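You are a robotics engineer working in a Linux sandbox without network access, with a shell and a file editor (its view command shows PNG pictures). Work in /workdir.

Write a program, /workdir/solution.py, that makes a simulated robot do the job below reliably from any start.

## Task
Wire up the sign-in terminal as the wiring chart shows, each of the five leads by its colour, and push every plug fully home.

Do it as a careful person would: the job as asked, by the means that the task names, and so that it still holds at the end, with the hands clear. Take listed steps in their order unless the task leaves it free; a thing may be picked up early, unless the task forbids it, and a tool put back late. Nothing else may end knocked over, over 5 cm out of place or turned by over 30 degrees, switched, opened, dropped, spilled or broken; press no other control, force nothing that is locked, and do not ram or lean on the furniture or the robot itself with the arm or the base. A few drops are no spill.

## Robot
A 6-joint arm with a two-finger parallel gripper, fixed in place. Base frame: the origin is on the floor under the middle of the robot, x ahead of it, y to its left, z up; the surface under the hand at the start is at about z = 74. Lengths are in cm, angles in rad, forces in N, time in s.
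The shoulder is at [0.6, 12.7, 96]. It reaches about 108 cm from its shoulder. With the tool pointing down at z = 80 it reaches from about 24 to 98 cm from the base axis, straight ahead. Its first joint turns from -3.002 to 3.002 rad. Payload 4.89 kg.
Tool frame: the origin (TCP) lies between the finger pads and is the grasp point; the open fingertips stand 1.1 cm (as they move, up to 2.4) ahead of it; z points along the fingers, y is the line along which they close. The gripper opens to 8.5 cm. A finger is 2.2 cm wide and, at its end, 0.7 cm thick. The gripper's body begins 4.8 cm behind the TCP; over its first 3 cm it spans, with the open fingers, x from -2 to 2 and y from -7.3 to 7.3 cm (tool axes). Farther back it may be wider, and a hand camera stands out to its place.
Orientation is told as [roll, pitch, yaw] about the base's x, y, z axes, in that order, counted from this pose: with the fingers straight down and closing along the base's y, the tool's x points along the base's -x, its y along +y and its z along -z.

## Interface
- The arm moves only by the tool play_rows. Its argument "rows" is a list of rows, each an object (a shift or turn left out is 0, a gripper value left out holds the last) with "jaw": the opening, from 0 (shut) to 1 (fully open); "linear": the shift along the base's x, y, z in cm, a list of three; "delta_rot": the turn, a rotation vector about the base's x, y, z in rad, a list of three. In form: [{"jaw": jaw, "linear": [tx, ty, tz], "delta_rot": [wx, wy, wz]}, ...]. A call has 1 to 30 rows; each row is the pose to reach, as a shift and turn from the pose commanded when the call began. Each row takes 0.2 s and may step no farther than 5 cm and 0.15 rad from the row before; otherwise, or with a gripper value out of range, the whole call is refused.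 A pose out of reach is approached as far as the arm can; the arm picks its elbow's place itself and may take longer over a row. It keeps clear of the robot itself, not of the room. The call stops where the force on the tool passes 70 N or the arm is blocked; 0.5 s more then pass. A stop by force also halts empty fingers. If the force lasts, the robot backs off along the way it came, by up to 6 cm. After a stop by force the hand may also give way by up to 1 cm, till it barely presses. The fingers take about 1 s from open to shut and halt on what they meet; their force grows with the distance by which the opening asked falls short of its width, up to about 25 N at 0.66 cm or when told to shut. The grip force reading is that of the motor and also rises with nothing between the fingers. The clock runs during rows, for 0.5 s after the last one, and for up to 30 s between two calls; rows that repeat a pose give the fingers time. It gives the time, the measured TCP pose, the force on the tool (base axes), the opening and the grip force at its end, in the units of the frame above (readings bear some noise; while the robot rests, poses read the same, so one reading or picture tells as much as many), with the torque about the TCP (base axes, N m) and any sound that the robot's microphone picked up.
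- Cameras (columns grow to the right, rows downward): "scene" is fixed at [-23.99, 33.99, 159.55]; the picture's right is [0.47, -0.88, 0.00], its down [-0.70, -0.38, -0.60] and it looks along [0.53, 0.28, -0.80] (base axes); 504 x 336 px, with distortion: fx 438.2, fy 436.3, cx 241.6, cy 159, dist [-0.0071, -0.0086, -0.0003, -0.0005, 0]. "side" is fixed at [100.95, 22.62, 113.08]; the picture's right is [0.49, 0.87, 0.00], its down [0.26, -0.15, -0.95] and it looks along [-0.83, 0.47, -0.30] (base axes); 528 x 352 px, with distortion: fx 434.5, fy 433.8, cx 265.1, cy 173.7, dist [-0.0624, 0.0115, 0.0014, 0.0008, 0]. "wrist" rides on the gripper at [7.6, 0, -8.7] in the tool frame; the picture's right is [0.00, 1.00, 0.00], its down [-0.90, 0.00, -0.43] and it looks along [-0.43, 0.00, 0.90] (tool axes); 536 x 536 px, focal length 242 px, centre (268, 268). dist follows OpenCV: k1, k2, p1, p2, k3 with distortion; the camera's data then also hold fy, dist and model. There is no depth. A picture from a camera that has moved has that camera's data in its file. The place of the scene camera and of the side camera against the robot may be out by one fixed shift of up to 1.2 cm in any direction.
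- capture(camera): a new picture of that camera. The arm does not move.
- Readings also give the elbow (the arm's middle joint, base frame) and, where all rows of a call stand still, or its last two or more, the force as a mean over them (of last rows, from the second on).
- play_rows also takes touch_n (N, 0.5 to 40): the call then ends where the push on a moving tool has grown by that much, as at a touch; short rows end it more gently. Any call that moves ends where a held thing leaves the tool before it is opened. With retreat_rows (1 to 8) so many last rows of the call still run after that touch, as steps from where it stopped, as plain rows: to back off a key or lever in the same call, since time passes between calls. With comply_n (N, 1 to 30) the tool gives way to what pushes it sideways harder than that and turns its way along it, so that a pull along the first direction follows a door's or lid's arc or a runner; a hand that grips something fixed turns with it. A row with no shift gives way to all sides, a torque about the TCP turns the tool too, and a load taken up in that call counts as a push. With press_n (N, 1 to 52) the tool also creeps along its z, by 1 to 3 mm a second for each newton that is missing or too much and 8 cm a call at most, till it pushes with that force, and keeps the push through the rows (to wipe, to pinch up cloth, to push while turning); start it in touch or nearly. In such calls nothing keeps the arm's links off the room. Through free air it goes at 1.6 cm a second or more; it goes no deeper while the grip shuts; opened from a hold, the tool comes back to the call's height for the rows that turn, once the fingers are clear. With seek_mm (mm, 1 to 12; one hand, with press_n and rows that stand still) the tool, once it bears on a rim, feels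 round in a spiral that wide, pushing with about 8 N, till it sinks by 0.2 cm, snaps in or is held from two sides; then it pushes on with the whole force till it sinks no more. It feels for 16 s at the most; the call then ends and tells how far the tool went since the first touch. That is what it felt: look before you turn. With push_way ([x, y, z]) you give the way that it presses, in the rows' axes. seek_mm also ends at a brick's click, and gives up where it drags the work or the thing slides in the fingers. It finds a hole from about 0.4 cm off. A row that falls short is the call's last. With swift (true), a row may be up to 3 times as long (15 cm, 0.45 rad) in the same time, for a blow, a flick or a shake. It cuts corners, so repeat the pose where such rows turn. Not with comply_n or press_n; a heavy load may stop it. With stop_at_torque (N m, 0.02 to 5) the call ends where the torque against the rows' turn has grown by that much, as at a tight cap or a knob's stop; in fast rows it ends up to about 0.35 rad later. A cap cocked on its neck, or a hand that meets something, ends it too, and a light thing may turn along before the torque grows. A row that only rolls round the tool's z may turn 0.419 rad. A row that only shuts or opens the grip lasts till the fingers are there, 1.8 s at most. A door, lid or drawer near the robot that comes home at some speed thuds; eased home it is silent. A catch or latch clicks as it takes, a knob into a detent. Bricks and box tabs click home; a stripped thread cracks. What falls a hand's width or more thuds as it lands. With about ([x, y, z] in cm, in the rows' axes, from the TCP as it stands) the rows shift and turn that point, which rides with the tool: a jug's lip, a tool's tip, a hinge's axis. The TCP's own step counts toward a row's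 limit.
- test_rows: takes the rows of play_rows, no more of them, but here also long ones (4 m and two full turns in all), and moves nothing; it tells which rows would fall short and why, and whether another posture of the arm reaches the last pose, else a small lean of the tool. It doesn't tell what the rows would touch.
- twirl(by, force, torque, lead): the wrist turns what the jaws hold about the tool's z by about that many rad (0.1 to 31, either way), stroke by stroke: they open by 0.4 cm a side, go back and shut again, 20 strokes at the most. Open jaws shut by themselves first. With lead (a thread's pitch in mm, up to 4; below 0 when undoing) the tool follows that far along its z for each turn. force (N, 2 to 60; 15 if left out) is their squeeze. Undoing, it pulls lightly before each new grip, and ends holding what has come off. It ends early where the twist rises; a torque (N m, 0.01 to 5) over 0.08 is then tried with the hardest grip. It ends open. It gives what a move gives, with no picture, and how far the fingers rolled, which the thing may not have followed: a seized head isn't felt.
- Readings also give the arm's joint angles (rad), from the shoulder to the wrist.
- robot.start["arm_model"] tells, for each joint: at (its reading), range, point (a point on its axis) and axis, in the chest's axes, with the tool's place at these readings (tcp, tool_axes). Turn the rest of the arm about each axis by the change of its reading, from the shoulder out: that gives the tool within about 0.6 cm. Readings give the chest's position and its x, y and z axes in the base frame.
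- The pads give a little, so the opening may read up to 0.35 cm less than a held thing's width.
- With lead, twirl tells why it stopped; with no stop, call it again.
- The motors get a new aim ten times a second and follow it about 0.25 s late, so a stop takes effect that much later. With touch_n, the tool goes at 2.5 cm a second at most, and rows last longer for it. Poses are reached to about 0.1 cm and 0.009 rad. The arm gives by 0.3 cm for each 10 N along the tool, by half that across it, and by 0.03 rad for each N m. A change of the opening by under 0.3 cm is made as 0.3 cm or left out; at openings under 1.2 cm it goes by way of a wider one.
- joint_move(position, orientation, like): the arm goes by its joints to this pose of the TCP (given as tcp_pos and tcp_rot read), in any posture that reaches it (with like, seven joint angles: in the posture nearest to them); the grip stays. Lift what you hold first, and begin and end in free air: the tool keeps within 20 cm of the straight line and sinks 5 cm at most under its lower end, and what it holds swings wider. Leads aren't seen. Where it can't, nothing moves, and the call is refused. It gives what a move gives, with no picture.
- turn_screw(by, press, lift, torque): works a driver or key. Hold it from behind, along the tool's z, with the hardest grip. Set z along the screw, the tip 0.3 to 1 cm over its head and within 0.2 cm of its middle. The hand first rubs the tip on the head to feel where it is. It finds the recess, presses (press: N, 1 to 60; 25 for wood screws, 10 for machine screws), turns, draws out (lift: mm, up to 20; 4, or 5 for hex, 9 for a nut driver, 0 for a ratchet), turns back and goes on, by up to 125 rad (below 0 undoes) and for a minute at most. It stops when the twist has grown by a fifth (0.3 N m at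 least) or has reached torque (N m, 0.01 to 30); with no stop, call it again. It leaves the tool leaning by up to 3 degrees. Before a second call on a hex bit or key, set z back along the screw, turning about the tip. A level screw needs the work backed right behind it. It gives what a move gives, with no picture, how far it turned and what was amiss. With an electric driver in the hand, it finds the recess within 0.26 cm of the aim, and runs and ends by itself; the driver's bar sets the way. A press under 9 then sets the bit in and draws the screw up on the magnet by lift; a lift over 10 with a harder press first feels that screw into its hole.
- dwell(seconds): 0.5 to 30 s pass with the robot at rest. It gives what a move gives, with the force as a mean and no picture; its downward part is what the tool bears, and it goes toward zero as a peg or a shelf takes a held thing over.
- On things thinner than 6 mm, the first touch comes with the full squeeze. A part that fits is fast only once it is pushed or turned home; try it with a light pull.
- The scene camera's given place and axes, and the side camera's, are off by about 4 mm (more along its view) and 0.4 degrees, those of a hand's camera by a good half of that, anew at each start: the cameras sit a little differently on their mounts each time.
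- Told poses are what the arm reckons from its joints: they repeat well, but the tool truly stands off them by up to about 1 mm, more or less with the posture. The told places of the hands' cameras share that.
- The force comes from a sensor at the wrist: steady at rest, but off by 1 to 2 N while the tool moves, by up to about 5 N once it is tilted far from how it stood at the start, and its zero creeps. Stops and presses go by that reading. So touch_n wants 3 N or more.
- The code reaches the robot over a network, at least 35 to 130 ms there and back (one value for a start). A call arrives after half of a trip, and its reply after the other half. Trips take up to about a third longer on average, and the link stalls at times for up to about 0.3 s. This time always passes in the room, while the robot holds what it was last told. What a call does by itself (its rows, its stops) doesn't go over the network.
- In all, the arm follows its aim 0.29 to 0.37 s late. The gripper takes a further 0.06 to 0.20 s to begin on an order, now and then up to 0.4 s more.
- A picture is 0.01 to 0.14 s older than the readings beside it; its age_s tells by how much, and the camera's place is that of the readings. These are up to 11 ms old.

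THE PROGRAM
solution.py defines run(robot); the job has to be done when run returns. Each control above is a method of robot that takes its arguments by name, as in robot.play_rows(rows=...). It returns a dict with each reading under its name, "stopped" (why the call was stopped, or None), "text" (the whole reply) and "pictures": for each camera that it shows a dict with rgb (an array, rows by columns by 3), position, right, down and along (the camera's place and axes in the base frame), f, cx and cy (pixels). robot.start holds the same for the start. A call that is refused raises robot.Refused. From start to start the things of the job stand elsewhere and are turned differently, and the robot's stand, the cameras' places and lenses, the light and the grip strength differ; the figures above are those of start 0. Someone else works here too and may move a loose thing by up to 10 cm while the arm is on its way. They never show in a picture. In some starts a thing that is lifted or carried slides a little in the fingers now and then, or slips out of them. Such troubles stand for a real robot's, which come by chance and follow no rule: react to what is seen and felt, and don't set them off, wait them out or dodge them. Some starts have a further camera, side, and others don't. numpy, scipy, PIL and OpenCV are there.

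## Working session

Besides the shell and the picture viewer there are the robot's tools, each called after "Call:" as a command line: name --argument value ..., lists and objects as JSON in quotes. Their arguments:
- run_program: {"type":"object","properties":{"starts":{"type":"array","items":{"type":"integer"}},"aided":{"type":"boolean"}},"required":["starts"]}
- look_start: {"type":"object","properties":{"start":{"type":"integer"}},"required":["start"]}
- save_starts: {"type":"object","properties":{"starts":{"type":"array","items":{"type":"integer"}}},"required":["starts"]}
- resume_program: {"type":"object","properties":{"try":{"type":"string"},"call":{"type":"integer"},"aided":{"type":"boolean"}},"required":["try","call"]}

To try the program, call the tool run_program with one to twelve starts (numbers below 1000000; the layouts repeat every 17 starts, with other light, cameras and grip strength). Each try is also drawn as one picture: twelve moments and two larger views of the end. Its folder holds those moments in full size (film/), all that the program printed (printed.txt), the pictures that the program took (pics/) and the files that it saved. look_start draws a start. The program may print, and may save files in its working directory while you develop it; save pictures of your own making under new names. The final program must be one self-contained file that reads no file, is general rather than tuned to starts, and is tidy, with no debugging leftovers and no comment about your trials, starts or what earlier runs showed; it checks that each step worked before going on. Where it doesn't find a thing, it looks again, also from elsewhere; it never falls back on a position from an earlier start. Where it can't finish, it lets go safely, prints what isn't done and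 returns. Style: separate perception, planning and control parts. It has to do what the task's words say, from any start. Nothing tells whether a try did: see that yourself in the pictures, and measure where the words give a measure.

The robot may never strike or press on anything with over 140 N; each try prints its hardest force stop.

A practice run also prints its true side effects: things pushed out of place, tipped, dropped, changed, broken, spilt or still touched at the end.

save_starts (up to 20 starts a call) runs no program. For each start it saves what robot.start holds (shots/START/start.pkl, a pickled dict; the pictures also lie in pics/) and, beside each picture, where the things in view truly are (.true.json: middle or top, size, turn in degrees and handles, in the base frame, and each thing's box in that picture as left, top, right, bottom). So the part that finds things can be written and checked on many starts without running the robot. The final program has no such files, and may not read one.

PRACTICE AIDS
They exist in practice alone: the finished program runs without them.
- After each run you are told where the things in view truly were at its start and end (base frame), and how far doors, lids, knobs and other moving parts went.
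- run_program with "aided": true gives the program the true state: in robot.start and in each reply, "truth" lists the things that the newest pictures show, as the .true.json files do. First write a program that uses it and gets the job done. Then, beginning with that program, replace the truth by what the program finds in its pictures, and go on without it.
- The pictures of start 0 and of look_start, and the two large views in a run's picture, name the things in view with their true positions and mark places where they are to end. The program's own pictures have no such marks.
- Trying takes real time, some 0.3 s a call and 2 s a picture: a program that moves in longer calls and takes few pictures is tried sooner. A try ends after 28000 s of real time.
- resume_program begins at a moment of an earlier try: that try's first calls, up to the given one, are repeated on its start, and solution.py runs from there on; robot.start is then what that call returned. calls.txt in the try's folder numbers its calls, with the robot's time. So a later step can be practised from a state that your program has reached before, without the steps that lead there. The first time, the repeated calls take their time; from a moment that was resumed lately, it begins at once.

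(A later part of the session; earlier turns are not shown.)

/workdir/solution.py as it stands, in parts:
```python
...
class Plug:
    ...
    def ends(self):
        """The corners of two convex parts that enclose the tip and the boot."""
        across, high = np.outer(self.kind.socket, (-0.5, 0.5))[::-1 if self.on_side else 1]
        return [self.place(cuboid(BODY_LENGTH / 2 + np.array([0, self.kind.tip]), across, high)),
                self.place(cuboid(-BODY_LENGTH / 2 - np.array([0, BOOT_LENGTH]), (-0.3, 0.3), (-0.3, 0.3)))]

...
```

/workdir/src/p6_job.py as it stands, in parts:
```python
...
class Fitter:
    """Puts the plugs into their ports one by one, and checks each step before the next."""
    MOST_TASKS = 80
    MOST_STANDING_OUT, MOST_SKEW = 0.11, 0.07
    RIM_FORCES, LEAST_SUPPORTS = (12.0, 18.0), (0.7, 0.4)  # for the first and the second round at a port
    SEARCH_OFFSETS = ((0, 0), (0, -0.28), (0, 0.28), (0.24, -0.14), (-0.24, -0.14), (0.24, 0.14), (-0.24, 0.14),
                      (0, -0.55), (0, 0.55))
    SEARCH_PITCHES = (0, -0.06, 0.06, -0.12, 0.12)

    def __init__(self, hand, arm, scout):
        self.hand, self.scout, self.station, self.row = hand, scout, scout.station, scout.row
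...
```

```bash
cd /workdir; d=$(ls -d runs/04[5-9]_start179 | tail -1); cat $d/log.txt | cut -c1-250
```

```text
down v0 [{'centre': [69.7, 46.1, 74.7], 'yaw': -175.0, 'tilt': 90, 'foot_top_z': [74.0, 75.4]}] [1.0, -0.9, 0.6] 2.08 0.0
  close yellow [ 23.7 -21.1   0.8] h106 r-1 roll1 s0.99 SIDE err [-0.42  0.08 -0.01] h-169 tilt 90 z[74.0, 75.4] cov/beside [0, 0]
  grasp True lean0.31 roll0.00 open2.4 dz-0.04 w 1.2 39.9
  pick x-0.39 z2.33 lean19.0 s0.99
  lay_down [  4.8 -25.1   2.9]
TIP 0.85 [50.78 42.52 77.33] [53.48 42.53 76.66] [53.85 42.93 77.15]
over 1.45 [False, False, False, True, True, True]
   over v4 [{'centre': [50.9, 43.9, 83.7], 'yaw': 0.0, 'tilt': 91, 'foot_top_z': [83.0, 84.4]}] [0.1, -3.7, 2.8] 1.2 1.45
   opened v5 [{'centre': [51.1, 43.7, 74.7], 'yaw': 10.0, 'tilt': 90, 'foot_top_z': [74.0, 75.4]}] [1.1, -2.3, 1.8] 1.6 0.85
   flat [53.8  42.95 77.14] v6 [{'centre': [51.1, 43.7, 74.7], 'yaw': 6.0, 'tilt': 90, 'foot_top_z': [74.0, 75.4]}] [1.0, -0.9, 0.2] 1.6 0.45
   after v7 [{'centre': [51.1, 43.7, 74.7], 'yaw': 6.0, 'tilt': 90, 'foot_top_z': [74.0, 75.4]}] [1.0, -0.8, 0.2] 1.6 0.45
down v8 [{'centre': [51.1, 43.7, 74.7], 'yaw': 6.0, 'tilt': 90, 'foot_top_z': [74.0, 75.4]}] [1.2, -1.1, -0.7] 2.48 0.45
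  close yellow [  5.1 -23.4   0.7] h113 r1 roll-3 s0.95 err [-0.    0.01 -0.11] h17 tilt 90 z[74.0, 75.4] cov/beside [0, 0]
  grasp True lean0.35 roll0.00 open2.6 dz-0.01 w 1.2 39.2
  pick x-0.39 z2.35 lean19.0 s0.95
  lay_down [  4.8 -25.1   2.9]
TIP -0.85 [50.78 42.52 77.33] [48.08 42.51 76.66] [47.71 42.91 77.15]
over -1.6 [False, False, True, True, True, True]
   move short t924 v12 [48.08 42.51 85.56] 1.57 at [48.11 42.4  87.07] 1.58 stopped in row 7: the arm was blocked (forearm on something outside); the comman [] [-4.1, 0.0, 2.5]
   after v12 [{'centre': [50.8, 43.3, 86.6], 'yaw': -179.0, 'tilt': 90, 'foot_top_z': [85.9, 87.4]}] [-4.1, 0.0, 2.5] 1.2 -1.38
   t926 heard: thud
END
```

```bash
cd /workdir; mkdir -p src_exp; cp src/*.py src_exp/; cp src_042/*.py src/; sed -i 's/    MOST_TASKS = 80/    MOST_TASKS = 60/' src/p6_job.py
sed -i "92s/.*/_wrap(PosePlanner, 'resting_pose', lambda r, *a: log('  lay_down roll', r.roll, _JOB[0].row.coordinates(r.position).round(1), round(r.heading, 2)))/" dev/tail.py
./build.sh; diff -r src src_042; awk 'length>120' solution.py; python -c "
import solution; print(solution.run)"; python -m pyflakes solution.py 2>&1 | head; grep -n -i -E "open\(|pickle|truth|log\(|start [0-9]|trial|debug|TODO" solution.py; sed -n 1,25p solution.py
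```

```text
1859 solution.py
diff -r src/p6_job.py src_042/p6_job.py
134c134
<     MOST_TASKS = 60
---
>     MOST_TASKS = 80
<function run at 0x7fd267219580>
python3.13: No module named pyflakes
513:    sizes = np.geomspace(smallest, largest, round(np.log(largest / smallest) / 0.04) + 1)
"""Wire up the sign-in terminal as its wiring chart shows.

The hand camera is calibrated on the scene, the chart and the labels are read and the ports are measured. Then, plug
by plug: look over the table, pick a plug that lies free (or draw one free by its cable), check how it sits in the
fingers and push it home. At the end every port is inspected.

The parts of this file: models, perception, planning, control, and the job that joins them.
Lengths are in cm, angles in rad and forces in N, in the base frame unless another is named.
"""
import itertools
from dataclasses import dataclass, replace
from enum import Enum
from functools import cached_property, lru_cache

import cv2
import numpy as np
from scipy.ndimage import map_coordinates
from scipy.optimize import least_squares, linear_sum_assignment
from scipy.sparse.csgraph import dijkstra
from scipy.spatial.distance import cdist
from scipy.spatial.transform import Rotation


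# ======================================================================================================================
# Models of the robot and of the equipment
```

Call:
run_program --starts '[189,190,191,192,193,194,195,196,197,198]' --aided false

```text
start 189: the program ran to its end; ended at 1096 s after 641 calls; force stops 0; side effects: none; picture: runs/049_start189/film.png
truly, at the start (base frame, cm): blue lead middle [32.2, 47.1, 74.3]; blue plug middle [53.7, 51.1, 74.8], turned -88.0 degrees; blue plug middle [10.8, 42.8, 74.6], turned 91.0 degrees; red lead middle [29.1, 46.0, 74.2]; red plug middle [6.9, 46.9, 74.6], turned 89.0 degrees; red plug middle [51.2, 45.5, 74.6], turned -90.0 degrees; green lead middle [42.3, 62.1, 74.3]; green plug middle [64.7, 61.2, 74.6], turned -91.0 degrees; green plug middle [19.9, 63.2, 74.6], turned 88.0 degrees; yellow lead middle [40.0, 51.5, 74.2]; yellow plug middle [17.6, 51.3, 74.6], turned 91.0 degrees; yellow plug middle [62.3, 51.8, 74.6], turned -86.0 degrees; black lead middle [29.7, 61.0, 74.2]; black plug middle [51.6, 63.2, 74.6], turned -85.0 degrees; black plug middle [7.7, 59.0, 74.6], turned 92.0 degrees
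truly, at the end (base frame, cm): blue lead middle [15.4, 54.9, 75.3]; blue plug middle [26.4, 65.5, 77.0], turned 0.0 degrees; blue plug middle [4.5, 65.5, 77.0], turned 0.0 degrees; red lead middle [23.7, 54.2, 75.4]; red plug middle [16.6, 65.5, 77.0], turned 0.0 degrees; red plug middle [31.2, 65.5, 77.0], turned 0.0 degrees; green lead middle [44.6, 54.5, 75.2]; green plug middle [54.3, 65.8, 77.0], turned 0.0 degrees; green plug middle [36.0, 65.8, 77.0], turned 0.0 degrees; yellow lead middle [50.8, 55.1, 75.4]; yellow plug middle [40.8, 65.7, 77.0], turned 0.0 degrees; yellow plug middle [62.8, 65.7, 77.0], turned 0.0 degrees; black lead middle [59.6, 56.2, 75.5]; black plug middle [71.3, 65.5, 76.9], turned 1.0 degrees; black plug middle [45.6, 65.6, 77.0], turned 0.0 degrees; wiring chart middle [38.7, 88.5, 88.7], turned -1.0 degrees

start 190: the program ran to its end; ended at 1155 s after 719 calls; force stops 1, the hardest at 70 N; side effects: none; picture: runs/049_start190/film.png
truly, at the start (base frame, cm): blue lead middle [30.6, 53.9, 74.2]; blue plug middle [52.7, 53.4, 74.6], turned -90.0 degrees; blue plug middle [8.5, 53.6, 74.6], turned 95.0 degrees; red lead middle [27.2, 46.0, 74.2]; red plug middle [5.0, 46.9, 74.6], turned 88.0 degrees; red plug middle [49.3, 45.1, 74.6], turned -92.0 degrees; green lead middle [32.3, 61.7, 74.2]; green plug middle [54.7, 61.7, 74.6], turned -90.0 degrees; green plug middle [9.9, 61.7, 74.6], turned 90.0 degrees; yellow lead middle [43.6, 54.3, 74.4]; yellow plug middle [22.3, 49.7, 74.6], turned 87.0 degrees; yellow plug middle [64.8, 61.0, 74.6], turned -77.0 degrees; black lead middle [22.7, 59.8, 74.2]; black plug middle [44.9, 59.7, 74.6], turned -86.0 degrees; black plug middle [0.6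, 61.8, 74.6], turned 83.0 degrees; wiring chart middle [31.2, 89.4, 88.7], turned -2.0 degrees
truly, at the end (base frame, cm): blue lead middle [18.1, 56.1, 75.2]; blue plug middle [26.4, 65.5, 77.0], turned 0.0 degrees; blue plug middle [4.5, 65.5, 77.0], turned 0.0 degrees; red lead middle [24.1, 54.4, 75.3]; red plug middle [16.5, 65.5, 77.0], turned 0.0 degrees; red plug middle [31.2, 65.6, 77.0], turned 0.0 degrees; green lead middle [45.3, 54.5, 75.2]; green plug middle [54.3, 65.8, 77.0], turned 0.0 degrees; green plug middle [36.0, 65.8, 77.0], turned 0.0 degrees; yellow lead middle [51.1, 55.0, 75.5]; yellow plug middle [40.8, 65.7, 77.0], turned 0.0 degrees; yellow plug middle [62.8, 65.8, 77.0], turned 0.0 degrees; black lead middle [56.6, 56.3, 75.5]; black plug middle [45.6, 65.6, 77.0], turned 0.0 degrees; black plug middle [71.3, 65.6, 77.0], turned 0.0 degrees; wiring chart middle [31.2, 89.4, 88.7], turned -2.0 degrees

start 191: the program ran to its end; ended at 1026 s after 641 calls; force stops 0; side effects: none; picture: runs/049_start191/film.png
truly, at the start (base frame, cm): blue lead middle [23.9, 59.3, 74.2]; blue plug middle [46.1, 59.1, 74.6], turned -91.0 degrees; blue plug middle [1.8, 59.6, 74.6], turned 90.0 degrees; red lead middle [46.5, 49.5, 74.3]; red plug middle [24.6, 48.3, 74.6], turned 86.0 degrees; red plug middle [68.4, 51.8, 74.6], turned -86.0 degrees; green lead middle [28.1, 63.9, 74.3]; green plug middle [48.8, 70.9, 74.6], turned -72.0 degrees; green plug middle [7.3, 64.8, 74.6], turned 68.0 degrees; yellow lead middle [43.6, 49.4, 74.2]; yellow plug middle [21.9, 54.4, 74.6], turned 85.0 degrees; yellow plug middle [65.4, 44.5, 74.6], turned -94.0 degrees; black lead middle [48.2, 66.6, 74.2]; black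 plug middle [70.3, 66.7, 74.6], turned -92.0 degrees; black plug middle [26.2, 68.2, 74.6], turned 84.0 degrees
truly, at the end (base frame, cm): blue lead middle [20.1, 60.0, 75.3]; blue plug middle [31.4, 70.5, 77.0], turned 0.0 degrees; blue plug middle [9.5, 70.5, 77.0], turned 0.0 degrees; red lead middle [28.2, 59.2, 75.4]; red plug middle [21.5, 70.5, 77.0], turned 0.0 degrees; red plug middle [36.2, 70.5, 77.0], turned 0.0 degrees; green lead middle [49.5, 59.7, 75.3]; green plug middle [59.3, 70.8, 77.0], turned 0.0 degrees; green plug middle [41.0, 70.8, 77.0], turned 0.0 degrees; yellow lead middle [56.5, 59.9, 75.4]; yellow plug middle [45.8, 70.7, 77.0], turned 0.0 degrees; yellow plug middle [67.8, 70.7, 77.0], turned 0.0 degrees; black lead middle [63.1, 60.9, 75.3]; black plug middle [76.3, 70.5, 77.0], turned 0.0 degrees; black plug middle [50.6, 70.5, 77.0], turned 0.0 degrees; wiring chart middle [40.9, 94.7, 88.7], turned -1.0 degrees

start 192: the program ran to its end; ended at 966 s after 595 calls; force stops 0; side effects: none; picture: runs/049_start192/film.png
truly, at the start (base frame, cm): blue lead middle [29.1, 54.6, 74.2]; blue plug middle [51.2, 56.5, 74.6], turned -84.0 degrees; blue plug middle [7.0, 53.4, 74.6], turned 91.0 degrees; red lead middle [47.1, 49.8, 74.2]; red plug middle [25.0, 51.1, 74.6], turned 87.0 degrees; red plug middle [69.2, 48.5, 74.6], turned -93.0 degrees; green lead middle [38.2, 62.0, 74.2]; green plug middle [60.6, 61.9, 74.6], turned -90.0 degrees; green plug middle [15.8, 62.1, 74.6], turned 90.0 degrees; yellow lead middle [38.6, 44.5, 74.2]; yellow plug middle [16.9, 49.8, 74.6], turned 76.0 degrees; yellow plug middle [60.3, 39.2, 74.6], turned -104.0 degrees; black lead middle [42.9, 54.4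, 74.3]; black plug middle [65.0, 54.4, 74.6], turned -90.0 degrees; black plug middle [21.1, 56.8, 74.7], turned 72.0 degrees; blue tray middle [79.0, -3.0, 75.7], turned -90.0 degrees
truly, at the end (base frame, cm): blue lead middle [14.6, 55.1, 75.3]; blue plug middle [26.4, 65.5, 77.0], turned 0.0 degrees; blue plug middle [4.5, 65.5, 77.0], turned 0.0 degrees; red lead middle [23.3, 54.2, 75.4]; red plug middle [16.5, 65.5, 77.0], turned 0.0 degrees; red plug middle [31.2, 65.5, 77.0], turned 0.0 degrees; green lead middle [44.7, 54.5, 75.3]; green plug middle [54.3, 65.8, 77.0], turned 0.0 degrees; green plug middle [36.0, 65.8, 77.0], turned 0.0 degrees; yellow lead middle [51.1, 54.9, 75.5]; yellow plug middle [40.8, 65.8, 77.0], turned 0.0 degrees; yellow plug middle [62.8, 65.8, 77.0], turned 0.0 degrees; black lead middle [57.4, 55.6, 75.3]; black plug middle [71.2, 65.5, 77.0], turned -2.0 degrees; black plug middle [45.6, 65.6, 77.0], turned 0.0 degrees; wiring chart middle [35.9, 86.6, 88.7], turned 5.0 degrees

start 193: the program ran to its end; ended at 1303 s after 831 calls; force stops 0; side effects: none; picture: runs/049_start193/film.png
truly, at the start (base frame, cm): blue lead middle [22.2, 54.3, 74.2]; blue plug middle [44.3, 55.9, 74.6], turned -86.0 degrees; blue plug middle [0.1, 52.8, 74.6], turned 94.0 degrees; red lead middle [34.9, 44.7, 74.2]; red plug middle [13.3, 49.2, 74.6], turned 72.0 degrees; red plug middle [56.5, 40.3, 74.6], turned -102.0 degrees; green lead middle [36.4, 63.0, 74.2]; green plug middle [58.8, 63.5, 74.6], turned -91.0 degrees; green plug middle [14.1, 60.8, 74.6], turned 98.0 degrees; yellow lead middle [42.3, 49.6, 74.2]; yellow plug middle [20.1, 50.7, 74.6], turned 81.0 degrees; yellow plug middle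 [64.6, 49.7, 74.6], turned -90.0 degrees; black lead middle [25.7, 63.7, 74.3]; black plug middle [46.9, 58.7, 74.6], turned -114.0 degrees; black plug middle [3.6, 65.0, 74.6], turned 88.0 degrees
truly, at the end (base frame, cm): blue lead middle [18.6, 56.5, 75.2]; blue plug middle [26.4, 65.5, 77.0], turned 0.0 degrees; blue plug middle [4.5, 65.5, 77.0], turned 0.0 degrees; red lead middle [23.7, 54.2, 75.4]; red plug middle [16.5, 65.5, 77.0], turned 0.0 degrees; red plug middle [31.2, 65.5, 77.0], turned 0.0 degrees; green lead middle [43.1, 54.9, 75.3]; green plug middle [54.3, 65.8, 77.0], turned 0.0 degrees; green plug middle [36.0, 65.8, 77.0], turned 0.0 degrees; yellow lead middle [51.5, 54.9, 75.3]; yellow plug middle [40.8, 65.7, 77.0], turned 0.0 degrees; yellow plug middle [62.8, 65.7, 77.0], turned 0.0 degrees; black lead middle [57.9, 55.6, 75.4]; black plug middle [71.3, 65.5, 77.0], turned -1.0 degrees; black plug middle [45.6, 65.5, 77.0], turned 0.0 degrees; wiring chart middle [35.2, 87.0, 88.7], turned 3.0 degrees

start 194: the program ran to its end; ended at 1297 s after 786 calls; force stops 0; side effects: none; picture: runs/049_start194/film.png
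truly, at the start (base frame, cm): blue lead middle [36.5, 55.0, 74.3]; blue plug middle [58.5, 57.4, 74.6], turned -83.0 degrees; blue plug middle [14.5, 52.9, 74.6], turned 96.0 degrees; red lead middle [48.1, 56.7, 74.2]; red plug middle [27.1, 51.2, 74.6], turned 91.0 degrees; red plug middle [69.3, 62.2, 74.6], turned -79.0 degrees; green lead middle [32.1, 66.0, 74.2]; green plug middle [54.2, 68.1, 74.6], turned -89.0 degrees; green plug middle [10.0, 64.7, 74.6], turned 87.0 degrees; yellow lead middle [58.1, 55.7, 74.3]; yellow plug middle [35.8, 56.8, 74.7], turned 84.0 degrees; yellow plug middle [80.4, 55.2, 74.6], turned -92.0 degrees; black lead middle [30.2, 68.7, 74.3]; black plug middle [51.7, 64.1, 74.6], turned -103.0 degrees; black plug middle [8.3, 68.5, 74.6], turned 102.0 degrees
truly, at the end (base frame, cm): blue lead middle [19.5, 60.0, 75.3]; blue plug middle [31.4, 70.5, 77.0], turned 0.0 degrees; blue plug middle [9.5, 70.5, 77.0], turned 0.0 degrees; red lead middle [28.2, 59.2, 75.4]; red plug middle [21.5, 70.5, 77.0], turned 0.0 degrees; red plug middle [36.2, 70.5, 77.0], turned 0.0 degrees; green lead middle [49.9, 59.5, 75.3]; green plug middle [59.3, 70.8, 77.0], turned 0.0 degrees; green plug middle [41.0, 70.8, 77.0], turned 0.0 degrees; yellow lead middle [55.5, 60.2, 75.4]; yellow plug middle [45.8, 70.7, 77.0], turned 0.0 degrees; yellow plug middle [67.8, 70.7, 77.0], turned 0.0 degrees; black lead middle [62.8, 60.9, 75.3]; black plug middle [76.3, 70.5, 77.0], turned 0.0 degrees; black plug middle [50.6, 70.6, 77.0], turned 0.0 degrees; wiring chart middle [42.1, 93.0, 88.7], turned -2.0 degrees

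start 195: the program ran to its end; ended at 1016 s after 635 calls; force stops 0; side effects: none; picture: runs/049_start195/film.png
truly, at the start (base frame, cm): blue lead middle [22.2, 55.1, 74.2]; blue plug middle [44.3, 54.1, 74.6], turned -92.0 degrees; blue plug middle [0.1, 56.1, 74.6], turned 87.0 degrees; red lead middle [34.5, 49.0, 74.3]; red plug middle [12.9, 48.2, 74.6], turned 111.0 degrees; red plug middle [56.3, 45.9, 74.6], turned -90.0 degrees; green lead middle [20.4, 60.1, 74.2]; green plug middle [42.8, 60.4, 74.6], turned -89.0 degrees; green plug middle [-2.0, 59.8, 74.6], turned 91.0 degrees; yellow lead middle [27.2, 45.5, 74.2]; yellow plug middle [5.2, 42.0, 74.6], turned 99.0 degrees; yellow plug middle [49.2, 48.8, 74.6], turned -87.0 degrees; black lead middle [31.3, 63.1, 74.2]; black plug middle [53.4, 61.9, 74.6], turned -93.0 degrees; black plug middle [9.1, 64.2, 74.6], turned 87.0 degrees
truly, at the end (base frame, cm): blue lead middle [10.1, 54.9, 75.3]; blue plug middle [21.4, 65.5, 77.0], turned 0.0 degrees; blue plug middle [-0.5, 65.5, 77.0], turned 0.0 degrees; red lead middle [18.7, 54.2, 75.4]; red plug middle [11.5, 65.5, 77.0], turned 0.0 degrees; red plug middle [26.2, 65.5, 77.0], turned 0.0 degrees; green lead middle [37.6, 55.4, 75.3]; green plug middle [49.3, 65.8, 77.0], turned -1.0 degrees; green plug middle [31.0, 65.8, 77.0], turned 0.0 degrees; yellow lead middle [46.5, 54.9, 75.3]; yellow plug middle [35.8, 65.7, 76.9], turned 0.0 degrees; yellow plug middle [57.8, 65.7, 77.0], turned 0.0 degrees; black lead middle [52.5, 55.9, 75.3]; black plug middle [66.3, 65.5, 77.0], turned 0.0 degrees; black plug middle [40.6, 65.5, 76.9], turned 0.0 degrees; wiring chart middle [38.7, 89.8, 88.7], turned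 1.0 degrees

start 196: the program ran to its end; ended at 920 s after 615 calls; force stops 0; side effects: none; picture: runs/049_start196/film.png
truly, at the start (base frame, cm): blue lead middle [31.5, 58.3, 74.2]; blue plug middle [53.4, 55.0, 74.6], turned -99.0 degrees; blue plug middle [9.6, 61.6, 74.6], turned 81.0 degrees; red lead middle [36.3, 47.3, 74.2]; red plug middle [14.3, 49.9, 74.6], turned 83.0 degrees; red plug middle [58.3, 44.7, 74.6], turned -97.0 degrees; green lead middle [39.9, 61.0, 74.5]; green plug middle [61.8, 64.2, 74.6], turned -87.0 degrees; green plug middle [18.1, 60.9, 74.8], turned 76.0 degrees; yellow lead middle [56.9, 49.1, 74.2]; yellow plug middle [34.6, 50.1, 74.6], turned 87.0 degrees; yellow plug middle [79.3, 48.0, 74.6], turned -93.0 degrees; black lead middle [47.3, 59.9, 74.2]; black plug middle [69.1, 56.5, 74.6], turned -99.0 degrees; black plug middle [25.7, 64.6, 74.6], turned 76.0 degrees
truly, at the end (base frame, cm): blue lead middle [25.1, 55.0, 75.2]; blue plug middle [36.4, 65.5, 76.9], turned 0.0 degrees; blue plug middle [14.5, 65.5, 77.0], turned 0.0 degrees; red lead middle [33.1, 54.2, 75.4]; red plug middle [26.5, 65.6, 77.0], turned 0.0 degrees; red plug middle [41.2, 65.5, 77.0], turned 0.0 degrees; green lead middle [55.2, 55.1, 75.2]; green plug middle [64.3, 65.8, 77.0], turned 0.0 degrees; green plug middle [46.0, 65.8, 77.0], turned 0.0 degrees; yellow lead middle [61.5, 54.9, 75.5]; yellow plug middle [50.8, 65.8, 77.0], turned 0.0 degrees; yellow plug middle [72.8, 65.8, 77.0], turned 0.0 degrees; black lead middle [68.1, 55.8, 75.4]; black plug middle [81.3, 65.6, 77.0], turned 0.0 degrees; black plug middle [55.6, 65.6, 77.0], turned 0.0 degrees; wiring chart middle [50.3, 87.4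, 88.7], turned 2.0 degrees

start 197: the program ran to its end; ended at 1095 s after 679 calls; force stops 0; side effects: none; picture: runs/049_start197/film.png
truly, at the start (base frame, cm): blue lead middle [31.0, 66.2, 74.2]; blue plug middle [53.0, 63.9, 74.6], turned -95.0 degrees; blue plug middle [9.1, 69.4, 74.6], turned 74.0 degrees; red lead middle [35.2, 51.2, 74.2]; red plug middle [13.7, 45.6, 74.6], turned 105.0 degrees; red plug middle [56.6, 56.8, 74.6], turned -75.0 degrees; green lead middle [32.8, 72.0, 74.2]; green plug middle [55.2, 71.0, 74.6], turned -93.0 degrees; green plug middle [10.4, 73.0, 74.6], turned 87.0 degrees; yellow lead middle [46.0, 61.2, 74.2]; yellow plug middle [23.7, 60.0, 74.6], turned 94.0 degrees; yellow plug middle [68.4, 62.7, 74.6], turned -85.0 degrees; black lead middle [41.4, 68.3, 74.2]; black plug middle [63.5, 67.8, 74.6], turned -91.0 degrees; black plug middle [19.2, 68.8, 74.6], turned 89.0 degrees
truly, at the end (base frame, cm): blue lead middle [15.2, 64.9, 75.3]; blue plug middle [26.5, 75.5, 77.0], turned 0.0 degrees; blue plug middle [4.5, 75.5, 77.0], turned 0.0 degrees; red lead middle [23.3, 64.2, 75.4]; red plug middle [16.5, 75.5, 77.0], turned 0.0 degrees; red plug middle [31.3, 75.5, 77.0], turned 0.0 degrees; green lead middle [44.6, 64.7, 75.3]; green plug middle [54.3, 75.8, 77.0], turned 0.0 degrees; green plug middle [36.0, 75.8, 77.0], turned 0.0 degrees; yellow lead middle [52.0, 65.5, 75.5]; yellow plug middle [40.8, 75.7, 77.0], turned 0.0 degrees; yellow plug middle [62.8, 75.7, 77.0], turned 0.0 degrees; black lead middle [59.1, 66.1, 75.3]; black plug middle [71.3, 75.5, 77.0], turned 0.0 degrees; black plug middle [45.6, 75.6, 77.0], turned 0.0 degrees; wiring chart middle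 [30.4, 98.2, 88.7], turned 5.0 degrees

start 198: the program ran to its end; ended at 1429 s after 984 calls; force stops 0; side effects: none; picture: runs/049_start198/film.png
truly, at the start (base frame, cm): blue lead middle [32.0, 51.0, 74.2]; blue plug middle [54.1, 52.6, 74.6], turned -86.0 degrees; blue plug middle [10.0, 49.3, 74.6], turned 94.0 degrees; red lead middle [39.6, 46.3, 74.2]; red plug middle [18.4, 45.4, 74.6], turned 116.0 degrees; red plug middle [61.1, 43.9, 74.6], turned -78.0 degrees; green lead middle [26.1, 60.6, 74.2]; green plug middle [48.5, 62.3, 74.6], turned -87.0 degrees; green plug middle [3.8, 58.8, 74.6], turned 95.0 degrees; yellow lead middle [40.1, 43.7, 74.3]; yellow plug middle [18.1, 40.5, 74.6], turned 100.0 degrees; yellow plug middle [61.7, 49.3, 74.6], turned -71.0 degrees; black lead middle [40.0, 63.3, 74.2]; black plug middle [62.1, 62.0, 74.6], turned -94.0 degrees; black plug middle [17.9, 64.4, 74.6], turned 87.0 degrees
truly, at the end (base frame, cm): blue lead middle [15.4, 54.9, 75.3]; blue plug middle [26.4, 65.5, 77.0], turned 0.0 degrees; blue plug middle [4.5, 65.5, 77.0], turned 0.0 degrees; red lead middle [23.2, 54.2, 75.4]; red plug middle [16.5, 65.6, 77.0], turned 0.0 degrees; red plug middle [31.2, 65.6, 77.0], turned 0.0 degrees; green lead middle [44.4, 54.5, 75.3]; green plug middle [54.3, 65.8, 77.0], turned 0.0 degrees; green plug middle [36.0, 65.8, 77.0], turned 0.0 degrees; yellow lead middle [51.5, 54.9, 75.5]; yellow plug middle [40.8, 65.8, 77.0], turned 0.0 degrees; yellow plug middle [62.8, 65.8, 77.0], turned 0.0 degrees; black lead middle [58.5, 55.9, 75.3]; black plug middle [71.3, 65.6, 77.0], turned 0.0 degrees; black plug middle [45.6, 65.6, 77.0], turned 0.0 degrees; wiring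 chart middle [33.5, 88.2, 88.7], turned -1.0 degrees
```

```bash
cd /workdir; cp solution.py final_049.py; for s in $(seq 189 198); do d=runs/049_start$s; echo "== $s printed: $(cat $d/printed.txt 2>/dev/null | head -3)"; grep -n -i -E "stopp|slip|left the|thud|drop|block" $d/calls.txt | grep -v -i "touch" | cut -c1-200 | head -8; done; ls runs/049_start190 runs/049_start190/film; head -5 runs/049_start190/calls.txt | cut -c1-200
```

```text
== 189 printed: 
== 190 printed: 
== 191 printed: 
== 192 printed: 
== 193 printed: 
== 194 printed: 
== 195 printed: 
== 196 printed: 
== 197 printed: 
== 198 printed: 
runs/049_start190:
calls.txt
film
film.png
pics
printed.txt
solution.py

runs/049_start190/film:
00_0s.png
01_41s.png
02_93s.png
03_136s.png
04_190s.png
05_266s.png
06_418s.png
07_578s.png
08_755s.png
09_884s.png
10_1032s.png
11_1155s.png
1 1.3 s play_rows
2 3.8 s play_rows
3 3.9 s capture
4 9.1 s play_rows
5 11.2 s play_rows
```

View /workdir/runs/049_start190/film.png

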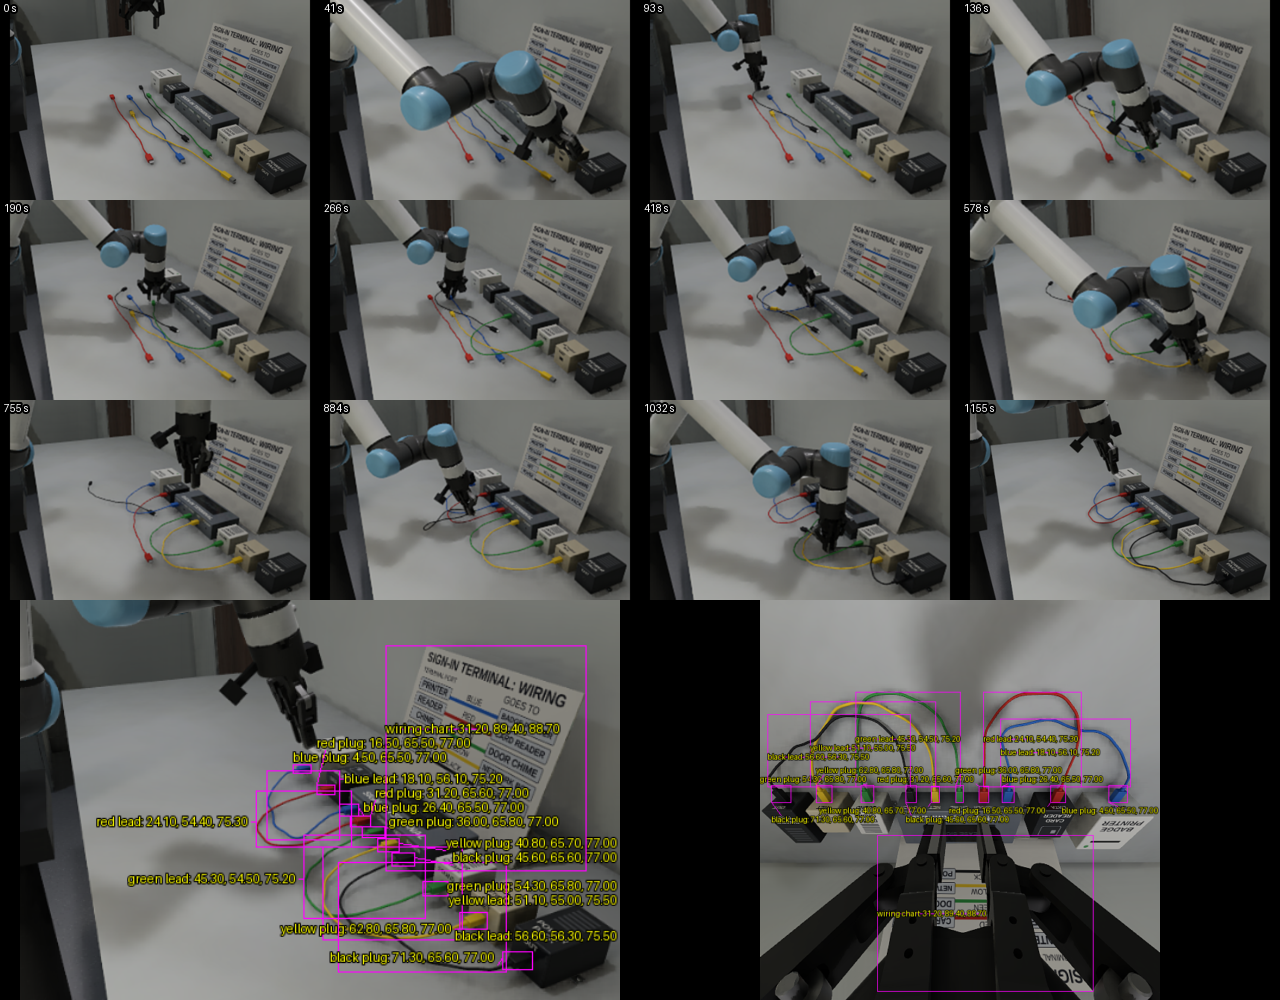

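```bash
cd /workdir; python - <<'EOF'
import glob, cv2, numpy as np
t=[]
for s in range(189,199):
    f=sorted(glob.glob(f'runs/049_start{s}/film/11_*.png'))[0]
    im=cv2.imread(f); print(s, im.shape)
    im=cv2.resize(im,(600,400),interpolation=cv2.INTER_CUBIC)
    im=np.clip(im*(120/im.mean()),0,255).astype(np.uint8)
    cv2.putText(im,str(s),(5,25),0,0.8,(0,255,255),2); t.append(im)
t+= [np.zeros_like(t[0])]*2
cv2.imwrite('v/ends.png',np.vstack([np.hstack(t[i:i+3]) for i in range(0,12,3)]))
EOF
awk '{print $4}' runs/049_start190/calls.txt | sort | uniq -c; awk 'NF>4' runs/049_start190/calls.txt | head; cmp solution.py runs/049_start190/solution.py && echo same
```

```text
189 (400, 640, 3)
190 (400, 640, 3)
191 (400, 640, 3)
192 (400, 640, 3)
193 (400, 640, 3)
194 (400, 640, 3)
195 (400, 640, 3)
196 (400, 640, 3)
197 (400, 640, 3)
198 (400, 640, 3)
    156 capture
    563 play_rows
same
```

View /workdir/v/ends.png

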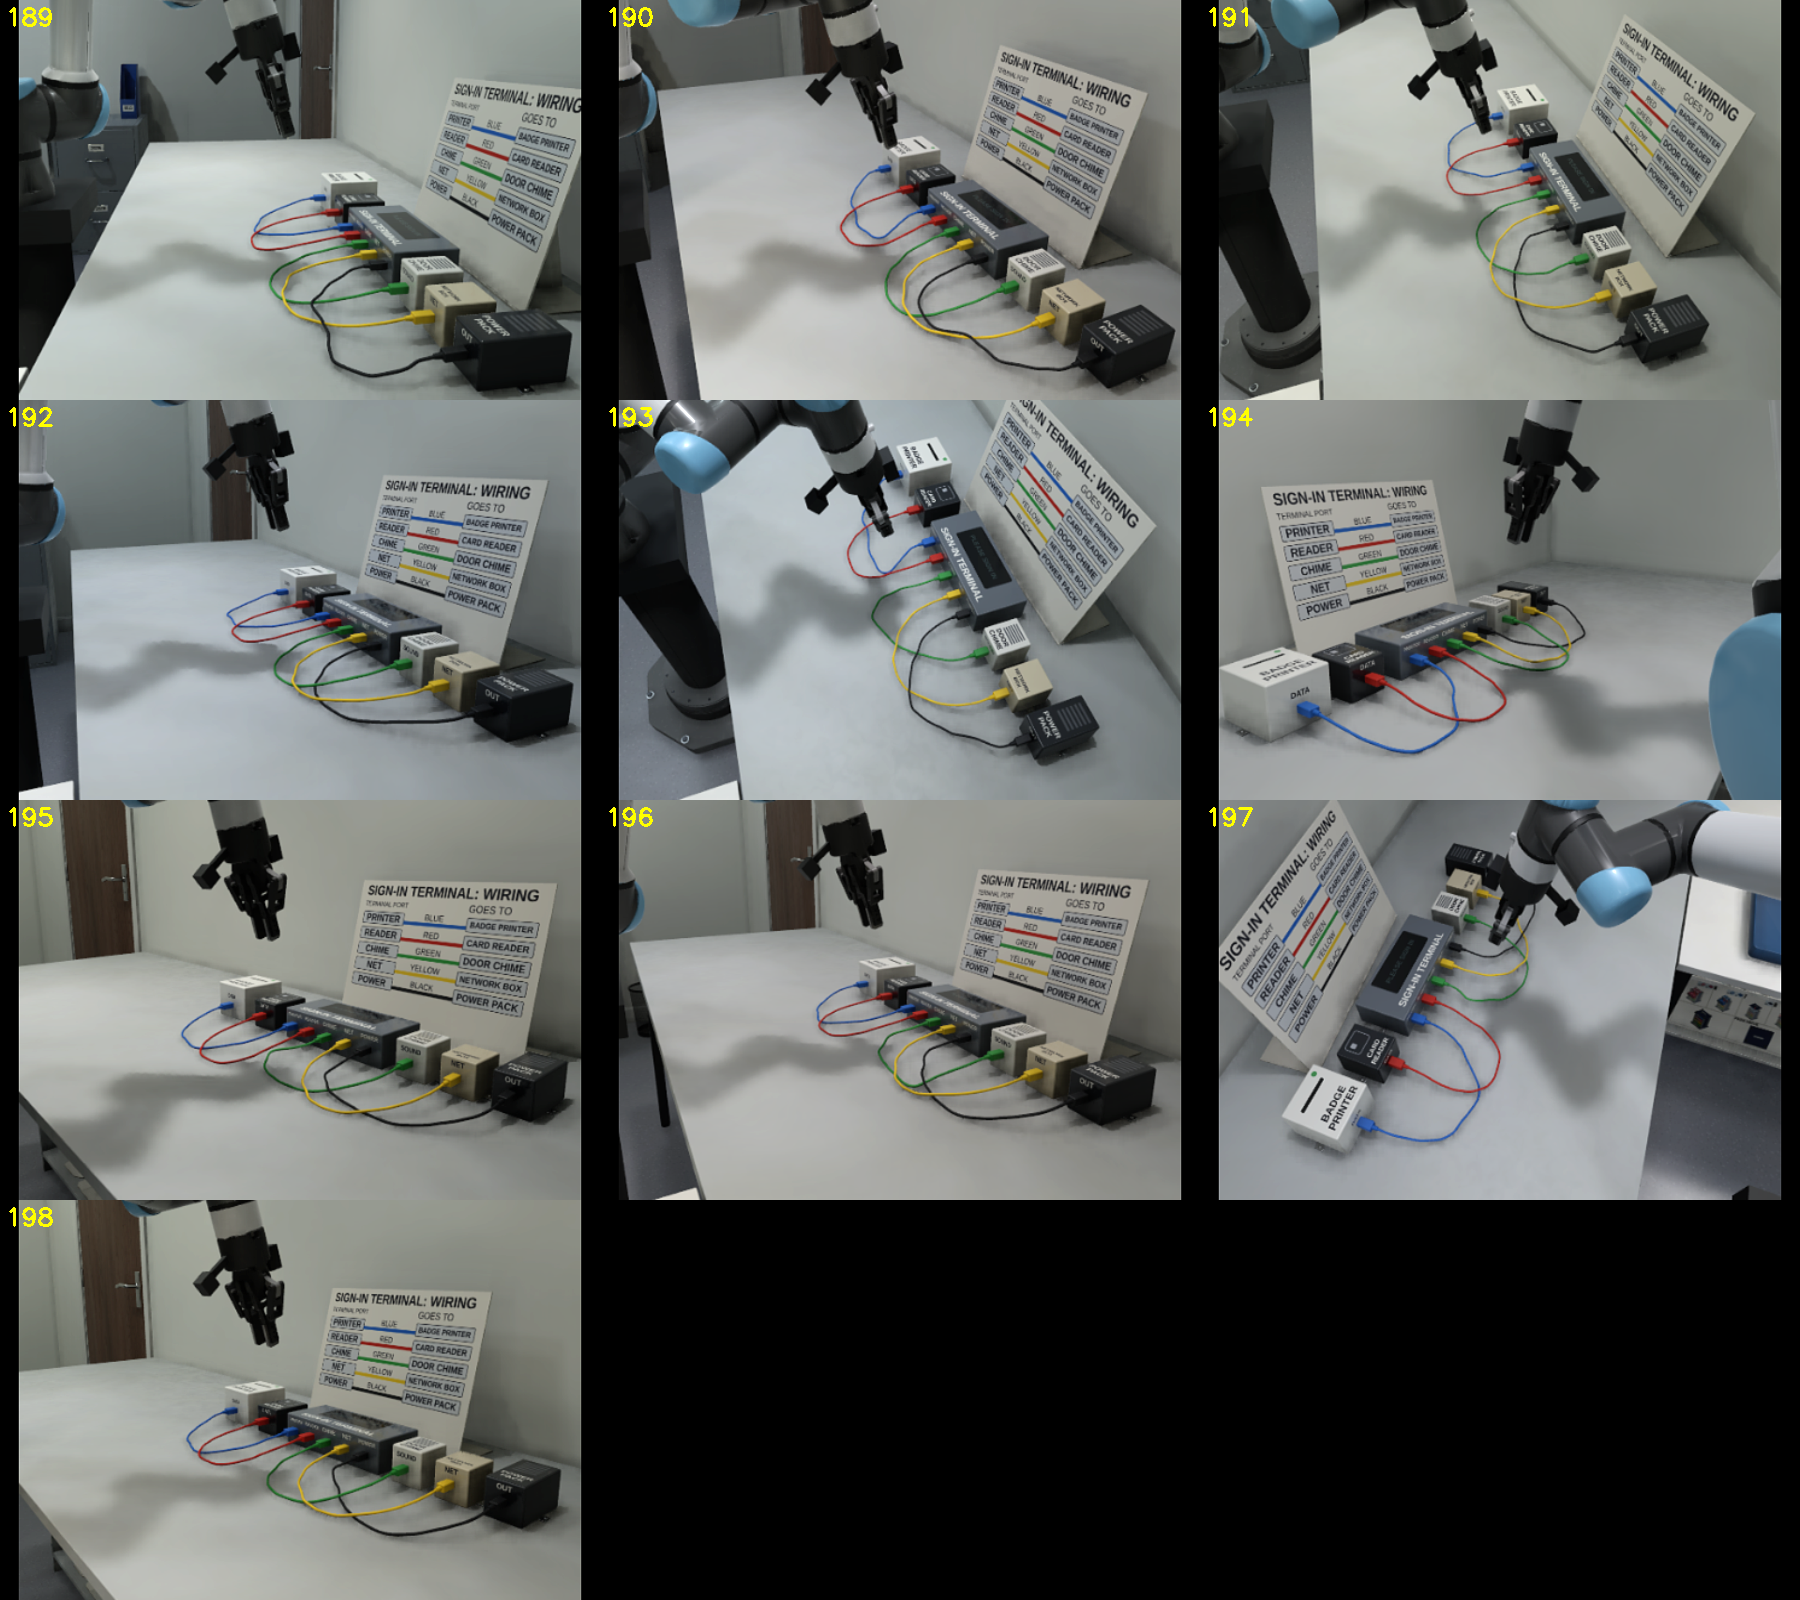

